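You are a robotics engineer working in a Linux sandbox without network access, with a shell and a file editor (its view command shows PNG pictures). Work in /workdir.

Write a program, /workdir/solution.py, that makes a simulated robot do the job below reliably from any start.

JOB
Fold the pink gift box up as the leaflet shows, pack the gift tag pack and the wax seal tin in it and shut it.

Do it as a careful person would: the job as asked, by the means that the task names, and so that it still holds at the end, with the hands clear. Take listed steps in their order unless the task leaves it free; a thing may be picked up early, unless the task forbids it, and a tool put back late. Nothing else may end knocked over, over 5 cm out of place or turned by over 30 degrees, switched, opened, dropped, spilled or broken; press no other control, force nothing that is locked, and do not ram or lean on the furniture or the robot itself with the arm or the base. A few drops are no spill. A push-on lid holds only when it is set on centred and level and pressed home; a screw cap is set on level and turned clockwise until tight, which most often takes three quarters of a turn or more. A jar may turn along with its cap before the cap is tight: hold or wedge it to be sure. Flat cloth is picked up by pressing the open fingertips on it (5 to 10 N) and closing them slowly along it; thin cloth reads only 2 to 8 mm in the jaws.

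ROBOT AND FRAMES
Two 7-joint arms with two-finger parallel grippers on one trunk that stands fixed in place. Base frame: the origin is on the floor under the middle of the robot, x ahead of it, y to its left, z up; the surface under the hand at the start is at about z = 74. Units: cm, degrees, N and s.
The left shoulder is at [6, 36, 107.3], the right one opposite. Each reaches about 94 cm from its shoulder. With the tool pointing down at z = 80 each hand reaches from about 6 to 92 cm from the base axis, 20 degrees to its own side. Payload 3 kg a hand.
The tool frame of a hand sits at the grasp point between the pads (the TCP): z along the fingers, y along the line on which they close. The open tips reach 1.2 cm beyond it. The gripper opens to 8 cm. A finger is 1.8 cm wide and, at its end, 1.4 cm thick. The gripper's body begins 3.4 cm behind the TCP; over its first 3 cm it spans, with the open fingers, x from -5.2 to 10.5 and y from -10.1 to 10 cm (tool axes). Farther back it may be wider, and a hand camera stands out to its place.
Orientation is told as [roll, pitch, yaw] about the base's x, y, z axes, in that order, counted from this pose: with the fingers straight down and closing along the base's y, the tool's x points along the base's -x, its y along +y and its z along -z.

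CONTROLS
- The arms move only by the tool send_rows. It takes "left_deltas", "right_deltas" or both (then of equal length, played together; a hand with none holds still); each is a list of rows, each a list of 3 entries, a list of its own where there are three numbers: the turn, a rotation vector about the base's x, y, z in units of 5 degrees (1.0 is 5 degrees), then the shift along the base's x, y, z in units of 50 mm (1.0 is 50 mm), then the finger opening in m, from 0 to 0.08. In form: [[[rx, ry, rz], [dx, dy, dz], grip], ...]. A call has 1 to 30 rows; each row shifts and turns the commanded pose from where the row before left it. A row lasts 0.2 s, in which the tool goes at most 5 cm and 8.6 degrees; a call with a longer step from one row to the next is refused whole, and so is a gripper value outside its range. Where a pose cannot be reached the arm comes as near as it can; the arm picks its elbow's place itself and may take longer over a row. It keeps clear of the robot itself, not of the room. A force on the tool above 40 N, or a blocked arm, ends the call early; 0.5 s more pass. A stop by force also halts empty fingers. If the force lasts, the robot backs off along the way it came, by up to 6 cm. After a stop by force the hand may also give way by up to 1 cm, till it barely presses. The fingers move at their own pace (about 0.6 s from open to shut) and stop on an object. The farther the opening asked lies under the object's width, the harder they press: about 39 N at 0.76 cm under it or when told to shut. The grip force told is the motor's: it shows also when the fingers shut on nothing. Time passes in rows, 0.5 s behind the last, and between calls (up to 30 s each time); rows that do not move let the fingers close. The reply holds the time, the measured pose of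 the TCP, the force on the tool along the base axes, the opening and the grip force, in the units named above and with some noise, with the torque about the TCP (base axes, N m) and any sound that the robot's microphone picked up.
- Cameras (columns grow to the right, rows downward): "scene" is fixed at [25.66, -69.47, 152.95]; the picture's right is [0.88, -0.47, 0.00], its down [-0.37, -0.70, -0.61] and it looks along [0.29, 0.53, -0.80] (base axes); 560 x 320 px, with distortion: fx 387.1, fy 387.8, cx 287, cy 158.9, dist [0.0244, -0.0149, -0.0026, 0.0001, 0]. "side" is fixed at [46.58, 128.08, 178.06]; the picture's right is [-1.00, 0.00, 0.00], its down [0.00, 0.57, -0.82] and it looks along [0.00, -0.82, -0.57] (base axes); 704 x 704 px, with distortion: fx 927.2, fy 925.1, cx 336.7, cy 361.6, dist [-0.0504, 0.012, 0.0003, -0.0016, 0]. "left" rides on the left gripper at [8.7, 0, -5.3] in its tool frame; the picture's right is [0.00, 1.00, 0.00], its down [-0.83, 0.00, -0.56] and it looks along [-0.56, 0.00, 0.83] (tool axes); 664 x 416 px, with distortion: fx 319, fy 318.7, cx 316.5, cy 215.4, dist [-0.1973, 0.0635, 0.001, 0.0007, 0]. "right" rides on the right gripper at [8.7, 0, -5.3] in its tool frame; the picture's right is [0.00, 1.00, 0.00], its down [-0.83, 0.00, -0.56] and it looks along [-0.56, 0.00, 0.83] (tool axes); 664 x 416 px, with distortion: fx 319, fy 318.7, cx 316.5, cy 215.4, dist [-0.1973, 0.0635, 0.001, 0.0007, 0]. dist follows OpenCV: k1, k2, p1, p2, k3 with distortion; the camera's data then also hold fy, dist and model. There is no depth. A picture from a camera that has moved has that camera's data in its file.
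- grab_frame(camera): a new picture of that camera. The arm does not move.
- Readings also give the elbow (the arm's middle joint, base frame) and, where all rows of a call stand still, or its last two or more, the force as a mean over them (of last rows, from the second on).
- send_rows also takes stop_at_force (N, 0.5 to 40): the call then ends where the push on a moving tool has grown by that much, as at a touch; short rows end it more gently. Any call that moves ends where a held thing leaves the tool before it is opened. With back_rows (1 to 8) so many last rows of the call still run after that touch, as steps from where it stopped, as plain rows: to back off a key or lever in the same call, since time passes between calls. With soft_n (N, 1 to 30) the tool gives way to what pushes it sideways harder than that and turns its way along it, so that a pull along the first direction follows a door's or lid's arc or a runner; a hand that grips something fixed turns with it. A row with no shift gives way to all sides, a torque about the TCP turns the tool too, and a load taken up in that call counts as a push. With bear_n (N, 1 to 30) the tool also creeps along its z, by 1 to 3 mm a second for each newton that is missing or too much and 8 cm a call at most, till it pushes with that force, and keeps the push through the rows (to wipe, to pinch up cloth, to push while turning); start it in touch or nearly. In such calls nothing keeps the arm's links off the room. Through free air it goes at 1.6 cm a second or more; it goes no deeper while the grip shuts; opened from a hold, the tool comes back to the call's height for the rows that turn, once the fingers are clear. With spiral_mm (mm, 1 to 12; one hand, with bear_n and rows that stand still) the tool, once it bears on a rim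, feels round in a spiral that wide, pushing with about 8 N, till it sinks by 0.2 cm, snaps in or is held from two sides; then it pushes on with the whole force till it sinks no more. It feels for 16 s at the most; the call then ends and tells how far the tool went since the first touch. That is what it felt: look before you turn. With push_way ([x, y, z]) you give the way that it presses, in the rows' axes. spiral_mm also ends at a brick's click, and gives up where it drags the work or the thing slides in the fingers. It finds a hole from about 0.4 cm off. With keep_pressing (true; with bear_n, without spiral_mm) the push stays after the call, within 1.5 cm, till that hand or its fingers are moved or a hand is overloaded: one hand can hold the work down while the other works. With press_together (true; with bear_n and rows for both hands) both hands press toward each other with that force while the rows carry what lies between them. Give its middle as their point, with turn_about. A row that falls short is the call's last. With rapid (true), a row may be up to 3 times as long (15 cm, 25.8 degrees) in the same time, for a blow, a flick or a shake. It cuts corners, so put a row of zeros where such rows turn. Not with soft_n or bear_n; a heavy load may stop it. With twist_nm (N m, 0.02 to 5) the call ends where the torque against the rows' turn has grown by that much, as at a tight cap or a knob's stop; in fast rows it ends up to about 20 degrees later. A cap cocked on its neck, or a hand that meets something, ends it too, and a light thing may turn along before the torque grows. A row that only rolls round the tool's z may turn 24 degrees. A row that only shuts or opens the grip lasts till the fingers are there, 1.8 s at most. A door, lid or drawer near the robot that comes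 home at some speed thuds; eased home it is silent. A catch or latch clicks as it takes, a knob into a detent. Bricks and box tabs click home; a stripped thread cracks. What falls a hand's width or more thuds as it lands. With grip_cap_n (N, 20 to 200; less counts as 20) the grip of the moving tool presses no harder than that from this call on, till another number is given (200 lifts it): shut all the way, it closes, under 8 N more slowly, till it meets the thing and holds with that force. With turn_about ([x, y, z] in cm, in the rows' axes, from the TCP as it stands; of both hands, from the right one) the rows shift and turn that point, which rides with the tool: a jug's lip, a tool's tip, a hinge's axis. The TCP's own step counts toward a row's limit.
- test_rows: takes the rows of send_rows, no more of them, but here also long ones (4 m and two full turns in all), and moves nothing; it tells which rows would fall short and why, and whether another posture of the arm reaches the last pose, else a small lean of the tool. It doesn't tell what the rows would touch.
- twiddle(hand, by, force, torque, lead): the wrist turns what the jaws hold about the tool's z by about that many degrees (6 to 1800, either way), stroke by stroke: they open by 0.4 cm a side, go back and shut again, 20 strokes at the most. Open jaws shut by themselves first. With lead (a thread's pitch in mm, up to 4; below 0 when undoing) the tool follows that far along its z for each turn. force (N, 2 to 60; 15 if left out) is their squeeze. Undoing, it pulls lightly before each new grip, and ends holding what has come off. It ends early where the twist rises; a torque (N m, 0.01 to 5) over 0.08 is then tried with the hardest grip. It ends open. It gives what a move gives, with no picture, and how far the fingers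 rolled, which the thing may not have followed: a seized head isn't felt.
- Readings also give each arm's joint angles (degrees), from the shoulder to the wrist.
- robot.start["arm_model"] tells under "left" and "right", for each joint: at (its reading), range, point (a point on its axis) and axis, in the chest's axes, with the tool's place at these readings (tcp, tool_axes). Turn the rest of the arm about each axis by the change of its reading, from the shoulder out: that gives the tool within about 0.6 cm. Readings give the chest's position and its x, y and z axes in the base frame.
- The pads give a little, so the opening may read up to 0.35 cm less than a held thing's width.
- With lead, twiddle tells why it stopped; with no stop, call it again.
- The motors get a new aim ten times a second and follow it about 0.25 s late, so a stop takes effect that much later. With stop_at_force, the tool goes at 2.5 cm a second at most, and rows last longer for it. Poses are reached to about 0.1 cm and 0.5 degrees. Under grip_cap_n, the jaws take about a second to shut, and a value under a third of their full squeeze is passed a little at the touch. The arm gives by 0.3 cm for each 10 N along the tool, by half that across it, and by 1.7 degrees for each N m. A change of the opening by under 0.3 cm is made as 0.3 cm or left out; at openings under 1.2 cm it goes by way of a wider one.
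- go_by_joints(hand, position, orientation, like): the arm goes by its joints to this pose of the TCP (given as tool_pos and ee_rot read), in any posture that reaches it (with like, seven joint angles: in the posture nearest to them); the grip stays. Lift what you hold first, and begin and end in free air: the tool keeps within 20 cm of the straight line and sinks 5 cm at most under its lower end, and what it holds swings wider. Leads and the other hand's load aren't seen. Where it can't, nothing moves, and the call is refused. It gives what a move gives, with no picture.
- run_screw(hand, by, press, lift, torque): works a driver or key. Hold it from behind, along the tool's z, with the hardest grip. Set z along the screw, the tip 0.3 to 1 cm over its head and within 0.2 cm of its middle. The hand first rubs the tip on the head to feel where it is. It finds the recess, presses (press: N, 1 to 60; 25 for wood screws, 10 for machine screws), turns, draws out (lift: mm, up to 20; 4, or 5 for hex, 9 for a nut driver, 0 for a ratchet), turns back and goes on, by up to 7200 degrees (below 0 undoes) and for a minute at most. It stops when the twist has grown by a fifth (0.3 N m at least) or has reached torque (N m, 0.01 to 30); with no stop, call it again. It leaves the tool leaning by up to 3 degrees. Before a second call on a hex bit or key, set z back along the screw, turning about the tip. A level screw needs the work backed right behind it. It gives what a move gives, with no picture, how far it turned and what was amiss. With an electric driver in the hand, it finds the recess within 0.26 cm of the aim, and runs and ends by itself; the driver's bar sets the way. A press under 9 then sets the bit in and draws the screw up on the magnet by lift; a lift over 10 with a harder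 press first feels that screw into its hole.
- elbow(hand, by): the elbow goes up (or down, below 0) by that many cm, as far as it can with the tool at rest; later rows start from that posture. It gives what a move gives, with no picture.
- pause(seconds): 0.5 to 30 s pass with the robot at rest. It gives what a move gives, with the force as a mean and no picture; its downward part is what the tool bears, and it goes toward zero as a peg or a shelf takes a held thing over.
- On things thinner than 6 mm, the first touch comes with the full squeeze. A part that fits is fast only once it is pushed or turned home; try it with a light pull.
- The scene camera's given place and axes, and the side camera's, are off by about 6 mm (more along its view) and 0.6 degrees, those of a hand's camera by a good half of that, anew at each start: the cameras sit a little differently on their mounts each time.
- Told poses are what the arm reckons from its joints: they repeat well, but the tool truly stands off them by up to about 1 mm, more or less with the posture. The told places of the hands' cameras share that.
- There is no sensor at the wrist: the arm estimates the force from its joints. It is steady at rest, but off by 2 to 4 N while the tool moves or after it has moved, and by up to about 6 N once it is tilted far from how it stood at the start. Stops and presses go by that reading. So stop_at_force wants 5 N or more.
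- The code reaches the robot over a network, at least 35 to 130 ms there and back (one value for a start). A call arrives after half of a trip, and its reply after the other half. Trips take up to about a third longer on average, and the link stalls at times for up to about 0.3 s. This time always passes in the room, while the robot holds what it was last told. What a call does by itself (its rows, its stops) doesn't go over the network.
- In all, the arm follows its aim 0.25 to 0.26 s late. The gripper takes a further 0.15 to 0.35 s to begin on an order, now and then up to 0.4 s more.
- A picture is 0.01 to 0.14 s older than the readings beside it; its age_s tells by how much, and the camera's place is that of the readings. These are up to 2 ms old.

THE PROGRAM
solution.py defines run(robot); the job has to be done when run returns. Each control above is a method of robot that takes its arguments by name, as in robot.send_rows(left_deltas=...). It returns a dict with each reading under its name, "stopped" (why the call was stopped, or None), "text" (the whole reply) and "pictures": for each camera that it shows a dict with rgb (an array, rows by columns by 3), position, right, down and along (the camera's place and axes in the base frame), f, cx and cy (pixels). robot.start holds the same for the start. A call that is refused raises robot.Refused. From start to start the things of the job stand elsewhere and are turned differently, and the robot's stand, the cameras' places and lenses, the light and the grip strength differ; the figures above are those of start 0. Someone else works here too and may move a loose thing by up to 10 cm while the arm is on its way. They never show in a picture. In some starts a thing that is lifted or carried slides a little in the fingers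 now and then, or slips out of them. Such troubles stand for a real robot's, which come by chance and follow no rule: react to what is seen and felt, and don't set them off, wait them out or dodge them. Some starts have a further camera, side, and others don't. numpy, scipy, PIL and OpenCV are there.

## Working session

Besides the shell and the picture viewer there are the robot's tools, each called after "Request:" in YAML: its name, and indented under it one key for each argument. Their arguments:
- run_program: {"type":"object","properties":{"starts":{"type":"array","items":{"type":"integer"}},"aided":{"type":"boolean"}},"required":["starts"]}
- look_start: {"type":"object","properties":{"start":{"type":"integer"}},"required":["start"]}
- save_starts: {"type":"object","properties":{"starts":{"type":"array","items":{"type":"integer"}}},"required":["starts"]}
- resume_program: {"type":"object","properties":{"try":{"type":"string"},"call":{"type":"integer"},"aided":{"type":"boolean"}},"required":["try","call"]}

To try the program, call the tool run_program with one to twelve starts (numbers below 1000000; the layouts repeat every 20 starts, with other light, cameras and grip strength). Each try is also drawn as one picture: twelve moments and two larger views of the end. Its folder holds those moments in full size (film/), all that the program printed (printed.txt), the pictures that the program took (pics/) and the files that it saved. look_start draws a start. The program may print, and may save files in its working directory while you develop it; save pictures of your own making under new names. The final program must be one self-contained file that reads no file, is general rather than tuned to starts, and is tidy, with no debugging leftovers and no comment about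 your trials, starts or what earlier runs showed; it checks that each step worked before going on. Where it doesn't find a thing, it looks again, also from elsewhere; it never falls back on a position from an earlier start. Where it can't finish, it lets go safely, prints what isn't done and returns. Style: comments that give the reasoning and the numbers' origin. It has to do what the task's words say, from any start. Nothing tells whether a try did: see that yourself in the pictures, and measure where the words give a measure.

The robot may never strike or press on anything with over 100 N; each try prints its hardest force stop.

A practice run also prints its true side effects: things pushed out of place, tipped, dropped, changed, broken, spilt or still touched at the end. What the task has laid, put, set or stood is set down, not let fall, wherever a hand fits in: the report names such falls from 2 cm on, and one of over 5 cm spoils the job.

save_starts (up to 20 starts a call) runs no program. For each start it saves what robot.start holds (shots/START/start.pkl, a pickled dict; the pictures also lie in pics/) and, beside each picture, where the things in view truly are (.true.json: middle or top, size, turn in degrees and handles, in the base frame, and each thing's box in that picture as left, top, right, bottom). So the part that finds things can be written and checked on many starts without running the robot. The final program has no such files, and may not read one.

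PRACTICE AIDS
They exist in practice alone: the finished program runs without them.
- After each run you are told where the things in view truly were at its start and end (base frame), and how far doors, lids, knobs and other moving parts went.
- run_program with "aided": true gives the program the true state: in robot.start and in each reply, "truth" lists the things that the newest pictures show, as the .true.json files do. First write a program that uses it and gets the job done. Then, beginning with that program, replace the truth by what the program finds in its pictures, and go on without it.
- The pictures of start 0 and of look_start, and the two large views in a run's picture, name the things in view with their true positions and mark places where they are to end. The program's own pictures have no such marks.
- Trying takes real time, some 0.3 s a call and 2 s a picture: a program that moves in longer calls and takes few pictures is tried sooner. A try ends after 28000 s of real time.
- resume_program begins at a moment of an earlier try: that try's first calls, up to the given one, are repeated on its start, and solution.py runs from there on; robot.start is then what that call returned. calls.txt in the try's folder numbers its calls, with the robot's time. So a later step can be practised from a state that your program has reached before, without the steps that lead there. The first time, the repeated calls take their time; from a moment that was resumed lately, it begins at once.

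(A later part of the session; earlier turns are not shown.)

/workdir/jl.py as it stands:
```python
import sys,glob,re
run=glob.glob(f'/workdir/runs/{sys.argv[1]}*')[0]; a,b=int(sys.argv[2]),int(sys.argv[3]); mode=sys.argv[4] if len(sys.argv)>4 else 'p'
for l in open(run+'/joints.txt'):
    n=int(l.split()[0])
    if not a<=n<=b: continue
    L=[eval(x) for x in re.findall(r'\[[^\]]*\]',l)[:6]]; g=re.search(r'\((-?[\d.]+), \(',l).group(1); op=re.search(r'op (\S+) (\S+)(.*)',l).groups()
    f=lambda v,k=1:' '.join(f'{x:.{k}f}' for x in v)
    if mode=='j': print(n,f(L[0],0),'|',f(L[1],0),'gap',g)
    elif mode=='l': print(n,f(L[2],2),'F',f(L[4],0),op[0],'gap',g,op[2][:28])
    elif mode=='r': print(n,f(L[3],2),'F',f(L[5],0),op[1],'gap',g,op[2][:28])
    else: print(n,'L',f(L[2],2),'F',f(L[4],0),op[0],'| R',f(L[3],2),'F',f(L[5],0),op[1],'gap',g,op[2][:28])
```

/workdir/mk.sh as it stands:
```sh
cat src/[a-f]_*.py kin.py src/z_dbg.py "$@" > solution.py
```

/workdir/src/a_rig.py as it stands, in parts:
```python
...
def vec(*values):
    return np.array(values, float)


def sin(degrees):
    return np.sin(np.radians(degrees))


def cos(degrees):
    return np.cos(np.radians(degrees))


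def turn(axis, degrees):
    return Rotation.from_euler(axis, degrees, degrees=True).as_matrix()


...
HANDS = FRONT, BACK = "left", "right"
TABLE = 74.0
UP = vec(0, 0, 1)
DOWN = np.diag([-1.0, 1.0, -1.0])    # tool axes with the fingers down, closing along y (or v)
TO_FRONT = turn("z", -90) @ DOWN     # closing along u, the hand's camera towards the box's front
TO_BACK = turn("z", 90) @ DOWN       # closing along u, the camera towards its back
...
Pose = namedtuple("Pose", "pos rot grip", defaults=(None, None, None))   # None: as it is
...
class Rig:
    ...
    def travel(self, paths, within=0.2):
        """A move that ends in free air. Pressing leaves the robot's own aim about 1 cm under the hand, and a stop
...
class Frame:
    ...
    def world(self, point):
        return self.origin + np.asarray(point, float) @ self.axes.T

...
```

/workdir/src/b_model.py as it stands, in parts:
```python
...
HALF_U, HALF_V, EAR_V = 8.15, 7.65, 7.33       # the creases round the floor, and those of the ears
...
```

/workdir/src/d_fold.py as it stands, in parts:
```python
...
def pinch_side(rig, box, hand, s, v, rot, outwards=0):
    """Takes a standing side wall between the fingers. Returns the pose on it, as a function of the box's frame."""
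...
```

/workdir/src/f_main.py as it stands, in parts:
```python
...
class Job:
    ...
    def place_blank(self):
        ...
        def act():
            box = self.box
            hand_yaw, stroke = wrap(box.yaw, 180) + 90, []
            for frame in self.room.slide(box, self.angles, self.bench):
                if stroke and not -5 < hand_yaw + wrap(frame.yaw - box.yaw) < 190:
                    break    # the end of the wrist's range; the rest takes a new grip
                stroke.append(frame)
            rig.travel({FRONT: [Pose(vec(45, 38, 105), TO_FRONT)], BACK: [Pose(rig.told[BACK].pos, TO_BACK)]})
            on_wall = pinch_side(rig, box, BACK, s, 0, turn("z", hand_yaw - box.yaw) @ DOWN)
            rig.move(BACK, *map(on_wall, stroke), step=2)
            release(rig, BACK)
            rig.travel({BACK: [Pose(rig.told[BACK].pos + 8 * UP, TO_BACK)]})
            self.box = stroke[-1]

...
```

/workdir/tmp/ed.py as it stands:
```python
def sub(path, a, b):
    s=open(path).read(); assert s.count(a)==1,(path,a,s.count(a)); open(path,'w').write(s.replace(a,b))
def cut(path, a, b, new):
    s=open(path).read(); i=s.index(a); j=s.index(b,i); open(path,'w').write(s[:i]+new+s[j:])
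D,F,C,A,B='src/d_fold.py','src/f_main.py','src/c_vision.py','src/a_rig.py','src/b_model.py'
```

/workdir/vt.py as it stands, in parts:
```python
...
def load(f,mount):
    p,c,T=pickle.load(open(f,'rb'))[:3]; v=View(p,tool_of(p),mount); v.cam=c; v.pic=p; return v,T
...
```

Request:
run_program:
  starts: [109,111,112,114]

```text
start 109: the program ran to its end; ended at 619 s after 354 calls; force stops 0; side effects: none; picture: runs/082_start109/film.png
truly, at the start (base frame, cm): pink gift box middle [47.7, -13.7, 74.1], turned -176.0 degrees; gift tag pack middle [35.3, 15.5, 74.8], turned 158.0 degrees; pink gift box inside top [47.7, -13.9, 74.3], turned -176.0 degrees; wax seal tin middle [52.0, 14.3, 74.8], turned -109.0 degrees; pink gift box left side middle [58.0, -13.0, 74.1], turned to 0.0 degrees (shut 90.0, open 0.0); pink gift box back wall middle [48.3, -23.5, 74.1], turned to -0.0 degrees (shut 90.0, open 0.0); pink gift box left back ear middle [58.6, -22.8, 74.1], turned to 0.0 degrees (shut 90.0, open 0.0); pink gift box front wall middle [47.0, -3.9, 74.1], turned to -0.0 degrees (shut 90.0, open 0.0); pink gift box left front ear middle [57.2, -3.0, 74.1], turned to -0.0 degrees (shut 90.0, open 0.0); pink gift box right side middle [37.4, -14.4, 74.1], turned to 0.0 degrees (shut 90.0, open 0.0); pink gift box wall top middle [46.8, -1.4, 74.1], turned to -0.0 degrees (shut 90.0, open 0.0); pink gift box right back ear middle [38.1, -24.2, 74.1], turned to 0.0 degrees (shut 90.0, open 0.0); pink gift box inner wall middle [46.6, 1.0, 74.1], turned to 0.0 degrees (shut 90.0, open 0.0); pink gift box lid middle [49.0, -32.8, 74.1], turned to 0.0 degrees (shut 90.0, open 0.0); pink gift box right front ear middle [36.7, -4.4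, 74.1], turned to -0.0 degrees (shut 90.0, open 0.0); pink gift box left lid wing middle [58.3, -32.4, 74.1], turned to 0.0 degrees (shut 90.0, open 0.0)
truly, at the end (base frame, cm): pink gift box middle [43.3, 18.4, 74.1], turned -179.0 degrees; gift tag pack middle [43.7, 15.4, 75.1], turned -89.0 degrees; pink gift box inside top [43.4, 18.2, 74.3], turned -179.0 degrees; wax seal tin middle [43.3, 21.4, 75.1], turned -152.0 degrees; pink gift box lid middle [43.4, 17.7, 78.4], turned to 93.3 degrees (shut 90.0, open 0.0); pink gift box right lid wing middle [35.7, 17.8, 76.8], turned to 92.2 degrees (shut 90.0, open 0.0); pink gift box right side middle [35.2, 18.2, 76.3], turned to 89.2 degrees (shut 90.0, open 0.0); pink gift box wall top middle [43.2, 25.7, 78.5], turned to 78.2 degrees (shut 90.0, open 0.0); pink gift box right front ear middle [37.7, 25.6, 76.3], turned to 89.5 degrees (shut 90.0, open 0.0); pink gift box right back ear middle [37.8, 10.9, 76.3], turned to 89.3 degrees (shut 90.0, open 0.0); pink gift box lid flap middle [43.2, 24.9, 76.6], turned to 86.2 degrees (shut 90.0, open 0.0); pink gift box inner wall middle [43.2, 25.4, 76.5], turned to 100.7 degrees (shut 90.0, open 0.0); pink gift box front wall middle [43.2, 26.1, 76.3], turned to 89.5 degrees (shut 90.0, open 0.0); pink gift box back wall middle [43.5, 10.6, 76.3], turned to 87.1 degrees (shut 90.0, open 0.0); pink gift box left lid wing middle [51.0, 18.1, 76.8], turned to 93.1 degrees (shut 90.0, open 0.0); pink gift box left front ear middle [48.6, 25.9, 76.3], turned to 89.6 degrees (shut 90.0, open 0.0)
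truly, parts that move: pink gift box left side turns from 90 (shut) to 0 (open) degrees: 0 at the start, 0 to 150.3 on the way, 89.6 at the end; pink gift box back wall turns from 90 (shut) to 0 (open) degrees: -0 at the start, -0.6 to 90.6 on the way, 87.1 at the end; pink gift box left back ear turns from 90 (shut) to 0 (open) degrees: 0 at the start, -42.5 to 157.8 on the way, 88.9 at the end; pink gift box front wall turns from 90 (shut) to 0 (open) degrees: -0 at the start, -0 to 91.9 on the way, 89.5 at the end; pink gift box left front ear turns from 90 (shut) to 0 (open) degrees: -0 at the start, -42.6 to 155.1 on the way, 89.6 at the end; pink gift box right side turns from 90 (shut) to 0 (open) degrees: 0 at the start, -0.1 to 151.4 on the way, 89.2 at the end; pink gift box wall top turns from 90 (shut) to 0 (open) degrees: -0 at the start, -0 to 80.5 on the way, 78.2 at the end; pink gift box right back ear turns from 90 (shut) to 0 (open) degrees: 0 at the start, -47.1 to 157.4 on the way, 89.3 at the end
== 0 clear_table
[14|23]C 47.6 -13.6 4.0 q0.99 
   mounts [-0.17 -0.18  0.38 -0.06  0.18  0.21] [-0.18 -0.   -0.04 -0.02  0.06 -0.05]
   14 pack 35.3 15.5 68 s0.84 
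   14 tin 51.9 14.3 0 s0.87 
   17 pack 35.3 15.7 68 s0.82 
   26 pack 41.7 40.9 0 s0.83 
   29 tin 52.1 14.3 0 s0.91 
   38 tin 53.9 39.1 0 s0.91 
[42|62]S 47.6 -13.7 4.0 q1.00 
== 1 fold_first_side
[62|97]S 47.8 -13.8 4.5 q0.97 s-=84 fe-=-20 be-=-17
== 2 place_blank
[75|118]S 42.2 3.0 0.2 q0.98 
== 3 fold_second_side
[92|152] 42.1 3.0 -1.0 q0.99 s+=83 fe+=-18 be+=-14
== 4 fold_front_ears
[120|198] 42.0 3.0 -0.6 q0.99 fe+=90 fe-=92
== 5 fold_front_wall
[136|228] 42.0 2.8 -0.6 q0.98 FW=46 WT=4 IW=3
== 6 fold_inner_wall
[147|250] 42.1 2.9 -0.7 q0.95 FW=16 WT=10 IW=57
== 7 lock_inner_wall
   174 heard: click, click
[179|291] 42.0 3.1 0.0 q0.97 FW=91 WT=79 IW=100
== 8 fold_back_ears
[197|326] 42.0 3.1 0.1 q0.99 be+=70 be-=70
== 9 move_box_along
[205|336] 43.2 18.9 0.1 q0.99 
== 10 fold_back_wall
[229|382] 43.0 19.0 0.9 q0.99 BW=11 LID=24 FL=16
[239|404] 43.2 19.1 1.0 q0.99 BW=34 LID=21 FL=28
== 11 fold_wings_and_flap
[253|431] 43.2 19.0 1.2 q0.99 BW=6 LID=24 FL=28
[292|507] 43.2 18.7 1.5 q0.99 w+=94 w-=92 BW=17 LID=9 FL=69
[294|512]side 43.2 18.8 1.5 q0.99 BW=17 LID=10 FL=67
[308|538] 43.2 18.6 1.7 q0.98 BW=24 LID=16 FL=69
== 12 pack_items
   311 pack 41.7 40.9 0 s0.84 
[321|562] 43.2 18.6 1.6 q1.00 
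   321 pack 43.4 15.5 0 s0.84 
   324 tin 53.9 39.1 0 s0.92 
[333|579] 43.3 18.6 1.6 q0.99 
   333 tin 43.1 21.2 0 s0.92 
== 13 shut_box
[352|615] 43.4 18.3 1.3 q1.00 BW=86 LID=92
[354|619]side 43.4 18.4 1.2 q0.98 LID=99
DONE 86.36112452628511 98.62991763660509

start 111: the program ran to its end; ended at 646 s after 366 calls; force stops 0; side effects: none; picture: runs/082_start111/film.png
truly, at the start (base frame, cm): pink gift box middle [53.0, -15.1, 74.1], turned 148.0 degrees; gift tag pack middle [37.9, 13.6, 74.8], turned -33.0 degrees; pink gift box inside top [52.9, -15.2, 74.3], turned 148.0 degrees; wax seal tin middle [50.8, 14.8, 74.8], turned -55.0 degrees; pink gift box left back ear middle [56.6, -28.8, 74.1], turned to 0.0 degrees (shut 90.0, open 0.0); pink gift box left side middle [61.8, -20.5, 74.1], turned to 0.0 degrees (shut 90.0, open 0.0); pink gift box left lid wing middle [50.7, -36.5, 74.1], turned to 0.0 degrees (shut 90.0, open 0.0); roller handle middle [69.0, -41.1, 76.5], turned -90.0 degrees; pink gift box back wall middle [47.8, -23.4, 74.1], turned to -0.0 degrees (shut 90.0, open 0.0); pink gift box left front ear middle [67.0, -11.9, 74.1], turned to -0.0 degrees (shut 90.0, open 0.0); pink gift box lid middle [42.9, -31.3, 74.1], turned to 0.0 degrees (shut 90.0, open 0.0); iron type holder middle [69.0, 9.0, 75.0], turned -90.0 degrees; pink gift box front wall middle [58.1, -6.7, 74.1], turned to -0.0 degrees (shut 90.0, open 0.0); gift box leaflet middle [90.7, -15.6, 87.3], turned -83.0 degrees; pink gift box right front ear middle [49.5, -1.1, 74.1], turned to -0.0 degrees (shut 90.0, open 0.0); pink gift box wall top middle [59.4, -4.6, 74.1], turned to -0.0 degrees (shut 90.0, open 0.0)
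truly, at the end (base frame, cm): pink gift box middle [47.3, 18.1, 74.1], turned -179.0 degrees; gift tag pack middle [47.2, 14.9, 75.1], turned 90.0 degrees; pink gift box inside top [47.3, 17.9, 74.3], turned -179.0 degrees; wax seal tin middle [47.3, 21.1, 75.1], turned -100.0 degrees; pink gift box lid middle [47.3, 17.4, 78.3], turned to 93.8 degrees (shut 90.0, open 0.0); pink gift box right lid wing middle [39.7, 17.5, 76.7], turned to 92.0 degrees (shut 90.0, open 0.0); pink gift box right side middle [39.1, 17.9, 76.3], turned to 89.3 degrees (shut 90.0, open 0.0); pink gift box wall top middle [47.2, 25.4, 78.5], turned to 78.3 degrees (shut 90.0, open 0.0); pink gift box right back ear middle [41.7, 10.6, 76.3], turned to 89.3 degrees (shut 90.0, open 0.0); pink gift box right front ear middle [41.7, 25.3, 76.3], turned to 89.5 degrees (shut 90.0, open 0.0); pink gift box lid flap middle [47.2, 24.6, 76.5], turned to 85.8 degrees (shut 90.0, open 0.0); pink gift box inner wall middle [47.2, 25.0, 76.5], turned to 100.6 degrees (shut 90.0, open 0.0); pink gift box back wall middle [47.5, 10.3, 76.3], turned to 87.1 degrees (shut 90.0, open 0.0); pink gift box front wall middle [47.2, 25.7, 76.3], turned to 89.5 degrees (shut 90.0, open 0.0); pink gift box left lid wing middle [55.0, 17.8, 76.7], turned to 92.6 degrees (shut 90.0, open 0.0); pink gift box left front ear middle [52.6, 25.5, 76.3], turned to 89.5 degrees (shut 90.0, open 0.0)
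truly, parts that move: pink gift box left back ear turns from 90 (shut) to 0 (open) degrees: 0 at the start, -36 to 155.5 on the way, 87.6 at the end; pink gift box left side turns from 90 (shut) to 0 (open) degrees: 0 at the start, 0 to 148.7 on the way, 89.3 at the end; pink gift box left lid wing turns from 90 (shut) to 0 (open) degrees: 0 at the start, 0 to 162.7 on the way, 92.6 at the end; pink gift box back wall turns from 90 (shut) to 0 (open) degrees: -0 at the start, -0.6 to 90.6 on the way, 87.1 at the end; pink gift box left front ear turns from 90 (shut) to 0 (open) degrees: -0 at the start, -36.1 to 155.7 on the way, 89.5 at the end; pink gift box lid turns from 90 (shut) to 0 (open) degrees: 0 at the start, -0.2 to 93.8 on the way, 93.8 at the end; pink gift box front wall turns from 90 (shut) to 0 (open) degrees: -0 at the start, -0 to 92.1 on the way, 89.5 at the end; pink gift box right front ear turns from 90 (shut) to 0 (open) degrees: -0 at the start, -46.7 to 157.1 on the way, 89.5 at the end
== 0 clear_table
[14|23]C 53.0 -15.1 -31.7 q1.00 
   mounts [-0.01  0.31  0.03 -0.09 -0.04 -0.37] [ 0.21 -0.1  -0.21 -0.03 -0.09 -0.03]
   14 pack 37.8 13.4 56 s0.84 
   14 tin 50.7 14.6 0 s0.84 
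   17 pack 37.7 13.4 56 s0.78 
setting the gift tag pack aside: stopped in row 6 (left hand): the held thing left the tool
   26 pack 38.4 19.6 84 s0.81 
   29 pack 38.4 19.4 84 s0.79 
   38 pack 41.9 40.9 0 s0.82 
   41 tin 50.7 14.8 0 s0.91 
   50 tin 54.2 39.1 0 s0.91 
[55|81]S 53.0 -15.1 -31.7 q1.00 
== 1 fold_first_side
[74|117]S 53.1 -15.1 -32.3 q0.97 s-=83 fe-=-20 be-=-18
== 2 place_blank
[87|140]S 45.9 3.0 -0.0 q0.96 
== 3 fold_second_side
[103|174] 45.8 2.9 -0.7 q0.99 s+=83 fe+=-14 be+=-12
== 4 fold_front_ears
[129|221] 45.7 2.8 -0.7 q0.99 fe+=91 fe-=90
== 5 fold_front_wall
[146|252] 45.7 2.6 -0.9 q0.98 FW=47 WT=3 IW=2
== 6 fold_inner_wall
[156|273] 45.7 2.4 -0.8 q0.96 FW=13 WT=7 IW=57
== 7 lock_inner_wall
   185 heard: click, click
[190|321] 45.6 2.5 -0.3 q0.98 FW=90 WT=79 IW=100
== 8 fold_back_ears
[208|354] 45.7 2.5 -0.4 q1.00 be+=65 be-=70
== 9 move_box_along
[216|365] 47.0 19.1 0.1 q1.00 
== 10 fold_back_wall
[240|409] 47.0 19.1 0.5 q1.00 BW=11 LID=23 FL=16
[250|432] 47.0 19.1 0.6 q0.99 BW=34 LID=22 FL=28
== 11 fold_wings_and_flap
[265|460] 47.0 19.1 0.6 q1.00 BW=6 LID=23 FL=28
[304|535] 47.2 18.8 0.3 q0.99 w+=93 w-=92 BW=18 LID=6 FL=69
[306|540]side 47.2 18.9 0.4 q0.95 BW=11 LID=17 FL=65
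   313 right handcan: row 12 (row 12: the arm is stretched; short by 0.6 cm and 1.0 degrees)
[320|567] 47.2 18.4 0.6 q0.99 BW=23 LID=13 FL=69
== 12 pack_items
   323 pack 41.9 41.0 0 s0.81 
[332|588] 47.2 18.3 0.6 q1.00 
   332 pack 47.3 14.9 0 s0.83 
   335 tin 54.2 39.1 0 s0.91 
[344|604] 47.3 18.3 0.5 q1.00 
   344 tin 47.3 21.1 0 s0.92 
== 13 shut_box
[364|642] 47.3 17.9 1.1 q1.00 BW=85 LID=92
[366|646]side 47.4 17.9 1.1 q0.98 LID=94
DONE 85.2457988280085 93.98847240126773

start 112: the program ran to its end; ended at 670 s after 369 calls; force stops 0; side effects: none; picture: runs/082_start112/film.png
truly, at the start (base frame, cm): pink gift box middle [42.8, -27.9, 74.1], turned 164.0 degrees; gift tag pack middle [33.7, 8.2, 74.8], turned 85.0 degrees; pink gift box inside top [42.8, -28.1, 74.3], turned 164.0 degrees; wax seal tin middle [46.7, 4.0, 74.8], turned -109.0 degrees; iron type holder middle [64.0, -1.0, 75.0], turned -90.0 degrees; pink gift box left back ear middle [50.1, -40.1, 74.1], turned to 0.0 degrees (shut 90.0, open 0.0); roller handle middle [64.0, -51.1, 76.5], turned -90.0 degrees; pink gift box left lid wing middle [46.6, -49.1, 74.1], turned to 0.0 degrees (shut 90.0, open 0.0); pink gift box left side middle [52.8, -30.7, 74.1], turned to 0.0 degrees (shut 90.0, open 0.0); pink gift box inner wall middle [46.8, -13.7, 74.1], turned to 0.0 degrees (shut 90.0, open 0.0); pink gift box back wall middle [40.2, -37.4, 74.1], turned to -0.0 degrees (shut 90.0, open 0.0); pink gift box lid middle [37.7, -46.4, 74.1], turned to 0.0 degrees (shut 90.0, open 0.0); pink gift box wall top middle [46.2, -16.1, 74.1], turned to -0.0 degrees (shut 90.0, open 0.0); pink gift box front wall middle [45.5, -18.5, 74.1], turned to -0.0 degrees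 (shut 90.0, open 0.0); pink gift box left front ear middle [55.5, -21.1, 74.1], turned to -0.0 degrees (shut 90.0, open 0.0); pink gift box right front ear middle [35.6, -15.5, 74.1], turned to -0.0 degrees (shut 90.0, open 0.0)
truly, at the end (base frame, cm): pink gift box middle [43.3, 18.5, 74.1], turned -179.0 degrees; gift tag pack middle [43.1, 15.2, 75.1], turned 91.0 degrees; pink gift box inside top [43.3, 18.3, 74.3], turned -179.0 degrees; wax seal tin middle [43.4, 21.5, 75.1], turned -152.0 degrees; pink gift box lid middle [43.3, 17.8, 78.3], turned to 93.9 degrees (shut 90.0, open 0.0); pink gift box right lid wing middle [35.7, 17.8, 76.7], turned to 92.3 degrees (shut 90.0, open 0.0); pink gift box right side middle [35.1, 18.3, 76.3], turned to 89.3 degrees (shut 90.0, open 0.0); pink gift box wall top middle [43.1, 25.8, 78.5], turned to 78.1 degrees (shut 90.0, open 0.0); pink gift box right back ear middle [37.7, 11.0, 76.3], turned to 89.4 degrees (shut 90.0, open 0.0); pink gift box right front ear middle [37.6, 25.7, 76.3], turned to 89.5 degrees (shut 90.0, open 0.0); pink gift box lid flap middle [43.1, 25.0, 76.5], turned to 85.7 degrees (shut 90.0, open 0.0); pink gift box inner wall middle [43.1, 25.5, 76.5], turned to 100.8 degrees (shut 90.0, open 0.0); pink gift box back wall middle [43.5, 10.7, 76.3], turned to 87.1 degrees (shut 90.0, open 0.0); pink gift box front wall middle [43.1, 26.2, 76.3], turned to 89.5 degrees (shut 90.0, open 0.0); pink gift box left lid wing middle [50.9, 18.2, 76.7], turned to 92.9 degrees (shut 90.0, open 0.0); pink gift box left front ear middle [48.6, 26.0, 76.3], turned to 89.6 degrees (shut 90.0, open 0.0)
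truly, parts that move: pink gift box left back ear turns from 90 (shut) to 0 (open) degrees: 0 at the start, -38.1 to 155.9 on the way, 88 at the end; pink gift box left lid wing turns from 90 (shut) to 0 (open) degrees: 0 at the start, 0 to 163.1 on the way, 92.9 at the end; pink gift box left side turns from 90 (shut) to 0 (open) degrees: 0 at the start, -0.1 to 149.2 on the way, 89.5 at the end; pink gift box inner wall turns from 90 (shut) to 0 (open) degrees: 0 at the start, 0 to 125.2 on the way, 100.8 at the end; pink gift box back wall turns from 90 (shut) to 0 (open) degrees: -0 at the start, -0.6 to 90.6 on the way, 87.1 at the end; pink gift box lid turns from 90 (shut) to 0 (open) degrees: 0 at the start, -0.3 to 93.9 on the way, 93.9 at the end; pink gift box wall top turns from 90 (shut) to 0 (open) degrees: -0 at the start, -0 to 80.8 on the way, 78.1 at the end; pink gift box front wall turns from 90 (shut) to 0 (open) degrees: -0 at the start, -0 to 91.6 on the way, 89.5 at the end
== 0 clear_table
[14|25]C 42.8 -27.9 -15.6 q1.00 
   mounts [ 0.04 -0.27 -0.16 -0.   -0.4  -0.2 ] [-0.21 -0.14 -0.63 -0.14  0.02  0.03]
   14 pack 33.8 8.0 176 s0.86 
   14 tin 46.7 4.0 0 s0.88 
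   17 pack 33.8 8.2 176 s0.82 
   27 pack 42.0 40.7 0 s0.81 
   30 tin 46.7 4.0 0 s0.93 
   39 tin 54.0 38.8 0 s0.91 
[44|70]S 42.8 -27.9 -15.6 q1.00 
== 1 fold_first_side
[62|105]S 42.9 -27.9 -15.9 q0.99 s-=83 fe-=-20 be-=-20
== 2 place_blank
bringing the blank between the hands: stopped in row 1 (right hand): the arm was blocked (arm near the robot's body)
[73|125]S 42.9 -27.9 -15.9 q0.98 
[87|152]S 42.2 3.0 0.2 q0.98 
== 3 fold_second_side
[104|186] 42.1 2.8 -0.6 q0.95 s+=82 fe+=-16 be+=-13
== 4 fold_front_ears
[131|231] 42.1 2.8 -0.4 q0.98 fe+=96 fe-=107
== 5 fold_front_wall
[148|264] 42.1 2.7 -0.4 q0.97 FW=47 WT=3 IW=2
== 6 fold_inner_wall
[159|285] 42.3 2.5 0.1 q0.96 FW=17 WT=9 IW=56
== 7 lock_inner_wall
   189 heard: click, click
[194|332] 42.2 2.7 0.4 q1.00 FW=90 WT=79 IW=100
== 8 fold_back_ears
[212|366] 42.2 2.6 0.3 q0.99 be+=70 be-=70
== 9 move_box_along
[220|377] 43.2 19.1 -0.0 q0.99 
== 10 fold_back_wall
[245|424] 43.2 19.1 0.3 q0.99 BW=11 LID=25 FL=16
[255|448] 43.3 19.2 0.6 q0.99 BW=36 LID=20 FL=28
== 11 fold_wings_and_flap
[269|478] 43.3 19.2 0.7 q0.99 BW=2 LID=26 FL=28
[307|555] 43.3 19.1 0.9 q0.98 w+=92 w-=89 BW=4 LID=15 FL=29
[309|560]side 43.2 19.1 1.0 q0.96 BW=7 LID=15 FL=70
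[324|588] 43.3 18.8 1.1 q0.99 BW=23 LID=13 FL=69
== 12 pack_items
   327 pack 42.0 40.7 0 s0.83 
[336|610] 43.3 18.8 1.1 q0.99 
   336 pack 43.2 15.4 0 s0.83 
   339 tin 54.0 38.8 0 s0.92 
[348|627] 43.3 18.8 1.1 q0.99 
   348 tin 43.4 21.5 0 s0.92 
== 13 shut_box
[367|665] 43.3 18.3 1.5 q1.00 BW=85 LID=92
[369|669]side 43.4 18.4 1.4 q0.97 LID=93
DONE 85.84317048569581 93.48281763902972

start 114: the program ran to its end; ended at 640 s after 354 calls; force stops 0; side effects: none; picture: runs/082_start114/film.png
truly, at the start (base frame, cm): pink gift box middle [54.8, -16.3, 74.1], turned 140.0 degrees; gift tag pack middle [50.4, 12.8, 74.8], turned -166.0 degrees; pink gift box inside top [54.7, -16.4, 74.3], turned 140.0 degrees; wax seal tin middle [60.7, 11.1, 74.8], turned -124.0 degrees; pink gift box back wall middle [48.5, -23.8, 74.1], turned to -0.0 degrees (shut 90.0, open 0.0); pink gift box left back ear middle [56.4, -30.4, 74.1], turned to 0.0 degrees (shut 90.0, open 0.0); pink gift box right back ear middle [40.6, -17.1, 74.1], turned to 0.0 degrees (shut 90.0, open 0.0); pink gift box lid middle [42.5, -30.9, 74.1], turned to 0.0 degrees (shut 90.0, open 0.0); pink gift box left side middle [62.7, -22.9, 74.1], turned to 0.0 degrees (shut 90.0, open 0.0); pink gift box right side middle [46.9, -9.6, 74.1], turned to 0.0 degrees (shut 90.0, open 0.0); pink gift box left lid wing middle [49.5, -37.1, 74.1], turned to 0.0 degrees (shut 90.0, open 0.0); pink gift box right lid wing middle [35.2, -25.2, 74.1], turned to 0.0 degrees (shut 90.0, open 0.0); pink gift box front wall middle [61.1, -8.7, 74.1], turned to -0.0 degrees (shut 90.0, open 0.0); pink gift box wall top middle [62.7, -6.8, 74.1], turned to -0.0 degrees (shut 90.0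, open 0.0); pink gift box left front ear middle [69.1, -15.2, 74.1], turned to -0.0 degrees (shut 90.0, open 0.0); pink gift box right front ear middle [53.4, -2.0, 74.1], turned to -0.0 degrees (shut 90.0, open 0.0)
truly, at the end (base frame, cm): pink gift box middle [47.1, 18.5, 74.1], turned -178.0 degrees; gift tag pack middle [47.4, 15.2, 75.1], turned -87.0 degrees; pink gift box inside top [47.1, 18.4, 74.3], turned -178.0 degrees; wax seal tin middle [47.1, 21.5, 75.1], turned -167.0 degrees; pink gift box lid middle [47.1, 17.8, 78.4], turned to 93.2 degrees (shut 90.0, open 0.0); pink gift box right lid wing middle [39.4, 17.8, 76.8], turned to 91.6 degrees (shut 90.0, open 0.0); pink gift box right side middle [38.9, 18.2, 76.3], turned to 89.1 degrees (shut 90.0, open 0.0); pink gift box wall top middle [46.8, 25.9, 78.5], turned to 77.9 degrees (shut 90.0, open 0.0); pink gift box right front ear middle [41.3, 25.6, 76.3], turned to 89.5 degrees (shut 90.0, open 0.0); pink gift box right back ear middle [41.6, 10.9, 76.3], turned to 89.3 degrees (shut 90.0, open 0.0); pink gift box lid flap middle [46.8, 25.0, 76.7], turned to 86.3 degrees (shut 90.0, open 0.0); pink gift box inner wall middle [46.8, 25.5, 76.5], turned to 100.9 degrees (shut 90.0, open 0.0); pink gift box front wall middle [46.7, 26.2, 76.3], turned to 89.5 degrees (shut 90.0, open 0.0); pink gift box back wall middle [47.4, 10.8, 76.3], turned to 87.1 degrees (shut 90.0, open 0.0); pink gift box left lid wing middle [54.7, 18.4, 76.8], turned to 91.0 degrees (shut 90.0, open 0.0); pink gift box left front ear middle [52.2, 26.1, 76.3], turned to 89.5 degrees (shut 90.0, open 0.0)
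truly, parts that move: pink gift box back wall turns from 90 (shut) to 0 (open) degrees: -0 at the start, -0.6 to 90.6 on the way, 87.1 at the end; pink gift box left back ear turns from 90 (shut) to 0 (open) degrees: 0 at the start, -32.7 to 158.3 on the way, 89.1 at the end; pink gift box right back ear turns from 90 (shut) to 0 (open) degrees: 0 at the start, -50.1 to 156.3 on the way, 89.3 at the end; pink gift box lid turns from 90 (shut) to 0 (open) degrees: 0 at the start, -0.3 to 93.2 on the way, 93.2 at the end; pink gift box left side turns from 90 (shut) to 0 (open) degrees: 0 at the start, -0.1 to 147.9 on the way, 89.2 at the end; pink gift box right side turns from 90 (shut) to 0 (open) degrees: 0 at the start, 0 to 152.2 on the way, 89.1 at the end; pink gift box left lid wing turns from 90 (shut) to 0 (open) degrees: 0 at the start, 0 to 160.2 on the way, 91 at the end; pink gift box right lid wing turns from 90 (shut) to 0 (open) degrees: 0 at the start, 0 to 161.3 on the way, 91.6 at the end
== 0 clear_table
[15|26]C 55.0 -16.2 -39.8 q1.00 
   mounts [-0.07 -0.18  0.26  0.14  0.47 -0.05] [-0.29  0.02  0.46  0.01  0.13  0.25]
   15 pack 50.4 13.0 104 s0.78 
   15 tin 60.8 11.3 0 s0.90 
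   18 pack 50.4 13.0 104 s0.81 
   27 pack 41.7 41.0 0 s0.81 
   30 tin 60.6 11.2 0 s0.90 
   39 tin 54.2 39.1 0 s0.91 
[45|70]S 55.0 -16.1 -39.8 q1.00 
== 1 fold_first_side
[65|108]S 55.1 -16.2 -40.2 q0.98 s-=84 fe-=-21 be-=-20
== 2 place_blank
[77|130]S 46.0 2.9 0.3 q0.95 
== 3 fold_second_side
[93|163] 46.0 2.8 -0.5 q0.96 s+=82 fe+=-13 be+=-9
== 4 fold_front_ears
[119|204] 46.2 2.6 -0.6 q0.97 fe+=90 fe-=90
== 5 fold_front_wall
[135|236] 46.3 2.7 -0.7 q0.96 FW=46 WT=4 IW=3
== 6 fold_inner_wall
[145|255] 46.2 2.7 -0.5 q0.94 FW=17 WT=10 IW=56
== 7 lock_inner_wall
   175 heard: click, click
[180|304] 46.1 2.9 -0.3 q0.97 FW=90 WT=79 IW=100
== 8 fold_back_ears
[198|340] 46.2 2.9 -0.5 q0.99 be+=75 be-=70
== 9 move_box_along
[206|352] 47.1 18.9 0.5 q0.99 
== 10 fold_back_wall
[230|397] 47.1 18.8 1.0 q0.99 BW=11 LID=24 FL=16
[240|419] 47.1 19.0 1.3 q0.99 BW=34 LID=24 FL=28
== 11 fold_wings_and_flap
[255|447] 47.1 18.9 1.5 q0.99 BW=3 LID=26 FL=28
[293|524] 47.1 18.8 1.6 q0.98 w+=91 w-=92 BW=12 LID=6 FL=69
[295|530]side 47.1 18.8 1.9 q0.98 BW=10 LID=9 FL=72
   302 right handcan: row 12 (row 12: the arm is stretched; short by 0.3 cm and 1.0 degrees)
[309|560] 47.2 18.3 2.2 q0.99 BW=22 LID=15 FL=69
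== 12 pack_items
   312 pack 41.7 41.0 0 s0.82 
[321|582] 47.3 18.3 2.1 q0.99 
   321 pack 47.4 14.9 0 s0.82 
   324 tin 54.2 39.2 0 s0.91 
[333|599] 47.3 18.3 2.1 q0.99 
   333 tin 47.3 20.9 0 s0.93 
== 13 shut_box
[352|636] 47.2 18.5 2.5 q0.99 BW=86 LID=91
[354|639]side 47.2 18.5 2.4 q0.99 LID=94
DONE 85.97441810879369 93.59929759294553
```

```bash
cd /workdir; python jl.py 082_start112 60 76 r | cut -c1-220; python jl.py 082_start112 60 76 j | cut -c1-220; sed -n 60,76p runs/082_start112/calls.txt | cut -c1-200
```

```text
60 53.49 -24.08 110.07 F 4 4 -2 8.0 gap 23.0  
63 53.53 -24.09 110.07 F 3 5 -2 8.0 gap 50.7  
64 53.53 -24.11 110.07 F 3 5 -2 8.0 gap 50.9  
65 35.16 -25.80 81.78 F 1 3 -4 3.52 gap 54.4  
66 35.00 -25.77 81.29 F 2 2 -5 3.52 gap 54.4  stopped in row 1 (right han
67 34.99 -25.75 81.30 F 1 3 -4 3.52 gap 54.4  
68 35.07 -25.82 87.24 F 1 5 -4 3.52 gap 54.2  
69 35.00 -25.77 87.24 F 2 4 -4 3.52 gap 54.2  
70 53.51 -23.97 110.02 F 2 4 -2 7.96 gap 23.0  
71 53.45 -24.07 109.93 F 1 4 -2 7.96 gap 22.9  
74 53.52 -24.00 110.00 F 2 4 -2 7.96 gap 50.8  
75 35.17 -25.58 81.80 F 0 3 -3 3.44 gap 53.8  
76 35.18 -25.55 77.55 F 2 3 -2 3.44 gap 54.3  
60 -57 28 85 105 -15 94 34 | -63 22 84 106 -12 94 26 gap 23.0
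63 -105 69 118 144 -56 88 -47 | -80 47 111 123 -44 81 -42 gap 50.7
64 -105 69 117 143 -56 88 -47 | -80 47 111 123 -44 81 -42 gap 50.9
65 -105 69 117 143 -56 88 -47 | -79 7 88 170 -35 12 -31 gap 54.4
66 -105 69 117 143 -56 88 -47 | -67 6 77 170 -32 10 -33 gap 54.4
67 -105 69 117 143 -56 88 -47 | -67 6 77 170 -32 10 -33 gap 54.4
68 -105 69 117 143 -56 88 -47 | -112 27 118 170 -47 33 -23 gap 54.2
69 -105 69 117 143 -56 88 -47 | -111 27 118 170 -47 33 -23 gap 54.2
70 -56 26 84 105 -14 94 33 | -104 -9 112 107 12 94 5 gap 23.0
71 -56 26 84 105 -14 94 33 | -64 28 89 107 -16 95 31 gap 22.9
74 -106 68 118 144 -55 88 -48 | -77 53 111 123 -48 84 -39 gap 50.8
75 -106 68 118 144 -55 88 -47 | -79 7 88 170 -34 12 -31 gap 53.8
76 -106 68 118 144 -55 88 -47 | -25 16 28 163 -66 8 -6 gap 54.3
60 105.1 s send_rows
61 105.2 s grab_frame
62 105.6 s grab_frame
63 111.3 s send_rows
64 112.8 s send_rows
65 115.9 s send_rows
66 116.9 s send_rows
67 117.7 s send_rows
68 119.3 s send_rows
69 120.1 s send_rows
70 123.0 s send_rows
71 125.0 s go_by_joints
72 125.1 s grab_frame
73 125.3 s grab_frame
74 129.9 s send_rows
75 133.8 s send_rows
76 135.2 s send_rows
```

View /workdir/runs/082_start112/film.png

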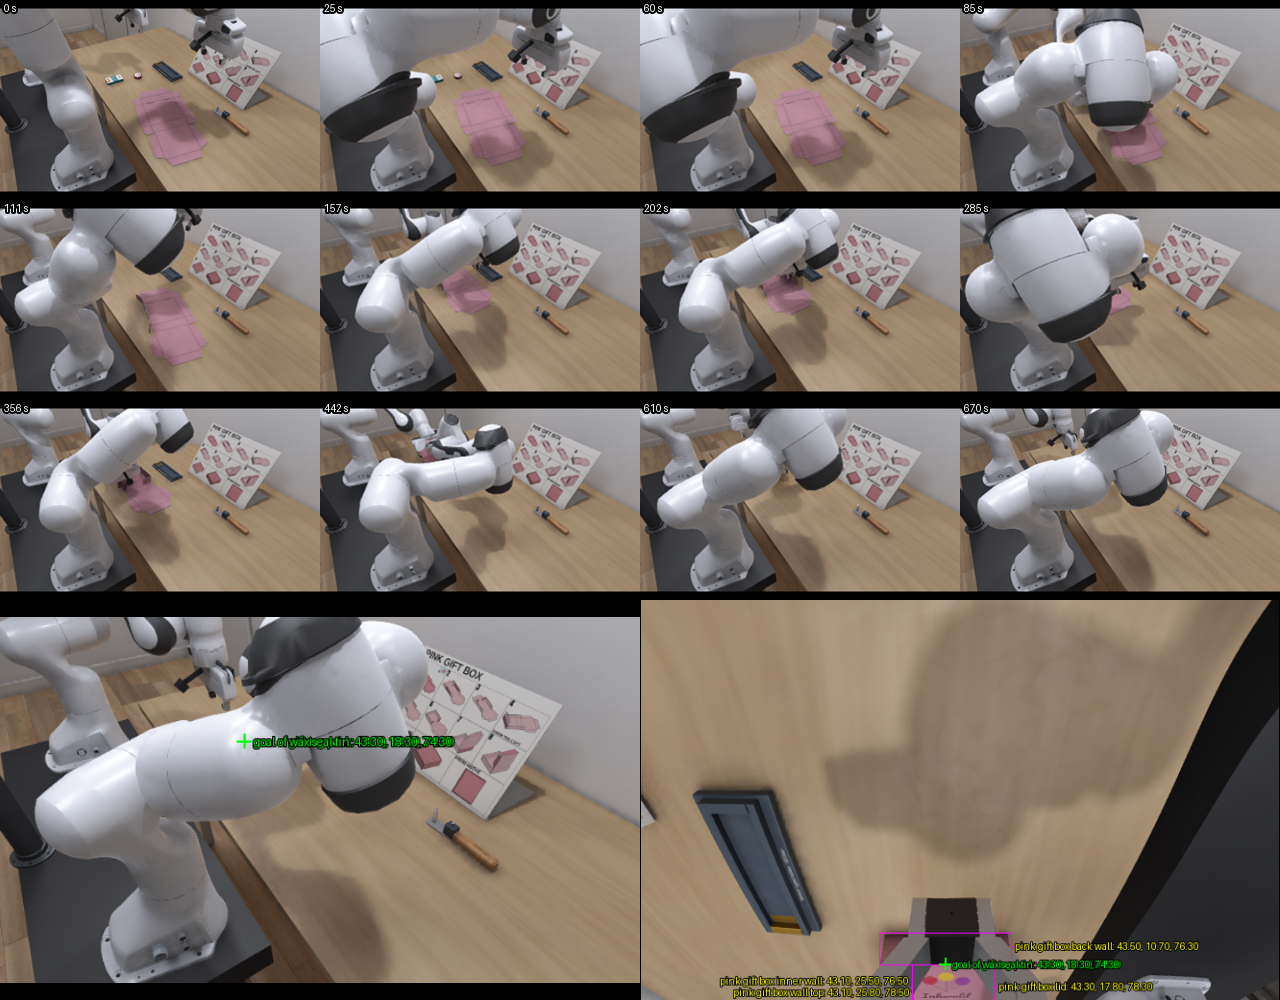

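```bash
cd /workdir && python - <<'E'
import json,glob,numpy as np,os
for d in sorted(glob.glob('shots/*'),key=lambda d:int(d.split('/')[1])):
    T={}
    for f in glob.glob(d+'/pics/*.true.json')+glob.glob(d+'/*.true.json'):
        j=json.load(open(f))
        for t in (j if isinstance(j,list) else j.get('things',j.get('truth',[]))): T[t['name']]=t
    b=T.get('pink gift box')
    if not b: print(d,'?'); continue
    x,y=b['centre'][:2]; yaw=(b['yaw']-180+180)%360-180
    s=-1 if abs(yaw)<90 else 1
    c,sn=np.cos(np.radians(yaw)),np.sin(np.radians(yaw))
    p=np.array([x+s*8.15*c,y+s*8.15*sn])
    print(d,round(x,1),round(y,1),round(yaw),'pinch',p.round(1),'dist',np.linalg.norm(p-(6,-36)).round(1))
E
```

```text
shots/0 47.1 -14.0 -27 pinch [ 39.8 -10.3] dist 42.5
shots/1 45.2 -22.3 -34 pinch [ 38.4 -17.7] dist 37.2
shots/2 43.5 -8.1 -22 pinch [35.9 -5. ] dist 43.1
shots/3 45.1 -11.9 -2 pinch [ 37.  -11.6] dist 39.4
shots/4 47.8 -7.8 0 pinch [39.6 -7.8] dist 43.9
shots/5 42.5 -16.7 21 pinch [ 34.9 -19.6] dist 33.2
shots/6 51.6 -13.3 -25 pinch [44.2 -9.9] dist 46.3
shots/7 42.8 -18.6 -22 pinch [ 35.2 -15.5] dist 35.7
shots/8 44.4 -26.2 68 pinch [ 41.3 -33.8] dist 35.4
shots/9 47.7 -13.7 4 pinch [ 39.6 -14.3] dist 40.0
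shots/10 47.9 -16.4 -174 pinch [ 39.8 -17.3] dist 38.6
shots/11 53.0 -15.1 -32 pinch [ 46.1 -10.8] dist 47.4
shots/12 42.8 -27.9 -16 pinch [ 35.  -25.7] dist 30.8
shots/13 47.7 -18.1 6 pinch [ 39.6 -19. ] dist 37.7
shots/14 54.8 -16.3 -40 pinch [ 48.6 -11.1] dist 49.3
shots/15 44.3 -5.8 -32 pinch [37.4 -1.5] dist 46.7
shots/16 48.4 -22.3 2 pinch [ 40.3 -22.6] dist 36.8
shots/17 41.5 -11.6 31 pinch [ 34.5 -15.8] dist 34.9
shots/18 46.0 -18.3 -21 pinch [ 38.4 -15.4] dist 38.4
shots/19 47.0 -23.3 -7 pinch [ 38.9 -22.3] dist 35.6
```

```bash
cd /workdir && python - <<'E'
exec(open('tmp/ed.py').read())
sub(F,'''            rig.travel({FRONT: [Pose(vec(45, 38, 105), TO_FRONT)], BACK: [Pose(rig.told[BACK].pos, TO_BACK)]})
            on_wall = pinch_side(rig, box, BACK, s, 0, turn("z", hand_yaw - box.yaw) @ DOWN)
''','''            # The elbow is at its stop with the hand 31 cm from the shoulder, so a near wall is taken off its middle.
            v = max((0, 2.5, -2.5, 5, -5),
                    key=lambda v: min(34, np.linalg.norm(box.world((s * HALF_U, v, 0))[:2] - BACK_SHOULDER)))
            rig.travel({FRONT: [Pose(vec(45, 38, 105), TO_FRONT)], BACK: [Pose(rig.told[BACK].pos, TO_BACK)]})
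            on_wall = pinch_side(rig, box, BACK, s, v, turn("z", hand_yaw - box.yaw) @ DOWN)
''')
sub(A,'''TABLE = 74.0
''','''TABLE, BACK_SHOULDER = 74.0, vec(6, -36)
''')
E
awk 'length>120 {print FILENAME": "FNR}' src/[a-f]_*.py; sh mk.sh; ls runs/082_start109 | head -80 | tr '\n' ' '; ls runs/082_start109/pics | tail -4; cat vt.py | head -40
```

```text
calls.txt film film.png joints.txt pics printed.txt solution.py states.txt v005.pkl v006.pkl v009.pkl v011.pkl v013.pkl v017.pkl v026.pkl v029.pkl v038.pkl v041.pkl v042.pkl v061.pkl v062.pkl v074.pkl v075.pkl v092.pkl v120.pkl v136.pkl v147.pkl v179.pkl v197.pkl v205.pkl v229.pkl v239.pkl v253.pkl v292.pkl v294.pkl v308.pkl v311.pkl v321.pkl v324.pkl v333.pkl v352.pkl v354.pkl 401_left.json
401_left.png
403_left.json
403_left.png
import sys,pickle,glob,time
FAKE=False
exec(''.join(open(f).read() for f in sorted(glob.glob('/workdir/src/[a-f]_*.py')))+open('/workdir/kin.py').read()+open('/workdir/src/z_dbg.py').read())
def tool_of(p):
    A=np.array([p[k] for k in ('right','down','along')]); C=np.array([[0,1,0],[-.829,0,-.559],[-.559,0,.829]])
    rot=A.T@C; return Pose(np.array(p['position'])-rot@vec(8.7,0,-5.3),rot,8)
def load(f,mount):
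    p,c,T=pickle.load(open(f,'rb'))[:3]; v=View(p,tool_of(p),mount); v.cam=c; v.pic=p; return v,T
def draw(v,box,angles):
    p=v.pic; lens=np.array([[p['f'],0,p['cx']],[0,p['fy'],p['cy']],[0,0,1]]); st=lens.copy(); st[:2,2]=v.centre
    m=cv2.initUndistortRectifyMap(lens,np.array(p['dist']),None,st,v.seen.shape[::-1],cv2.CV_32FC1); im=cv2.remap(np.ascontiguousarray(p['rgb'][:,:,::-1]),*m,1)
    im[~v.seen]//=2
    im[v.pink&~ndimage.binary_erosion(v.pink)]=(0,255,0)
    if box:
        c=[box.world(s) for s in slabs(angles)]
        for s,f in zip(c,v.faces(c)): cv2.polylines(im,[np.int32(16*v.pixels(s[f]))],True,(255,0,0),1,cv2.LINE_AA,4)
    return im
def sheet(ims,cols=3,sc=1,name='/workdir/tmp/m.png'):
    ims=[cv2.resize(i,None,fx=sc,fy=sc,interpolation=cv2.INTER_AREA) for i in ims]
    while len(ims)%cols: ims.append(ims[0]*0)
    cv2.imwrite(name,np.vstack([np.hstack(ims[k:k+cols]) for k in range(0,len(ims),cols)]))
def rep(tag,box,ang,q,T,names):
    tb,ta=true_box(T); e=tb.local(box.origin)
    print(tag,f'du {e[0]:.2f} dv {e[1]:.2f} dyaw {wrap(box.yaw-tb.yaw):.1f} q {q:.2f}',' '.join(f'{short(n)}={ang[n]:.0f}/{ta[n]:.0f}' for n in ta if n in names or abs(ang[n]-ta[n])>6))
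```

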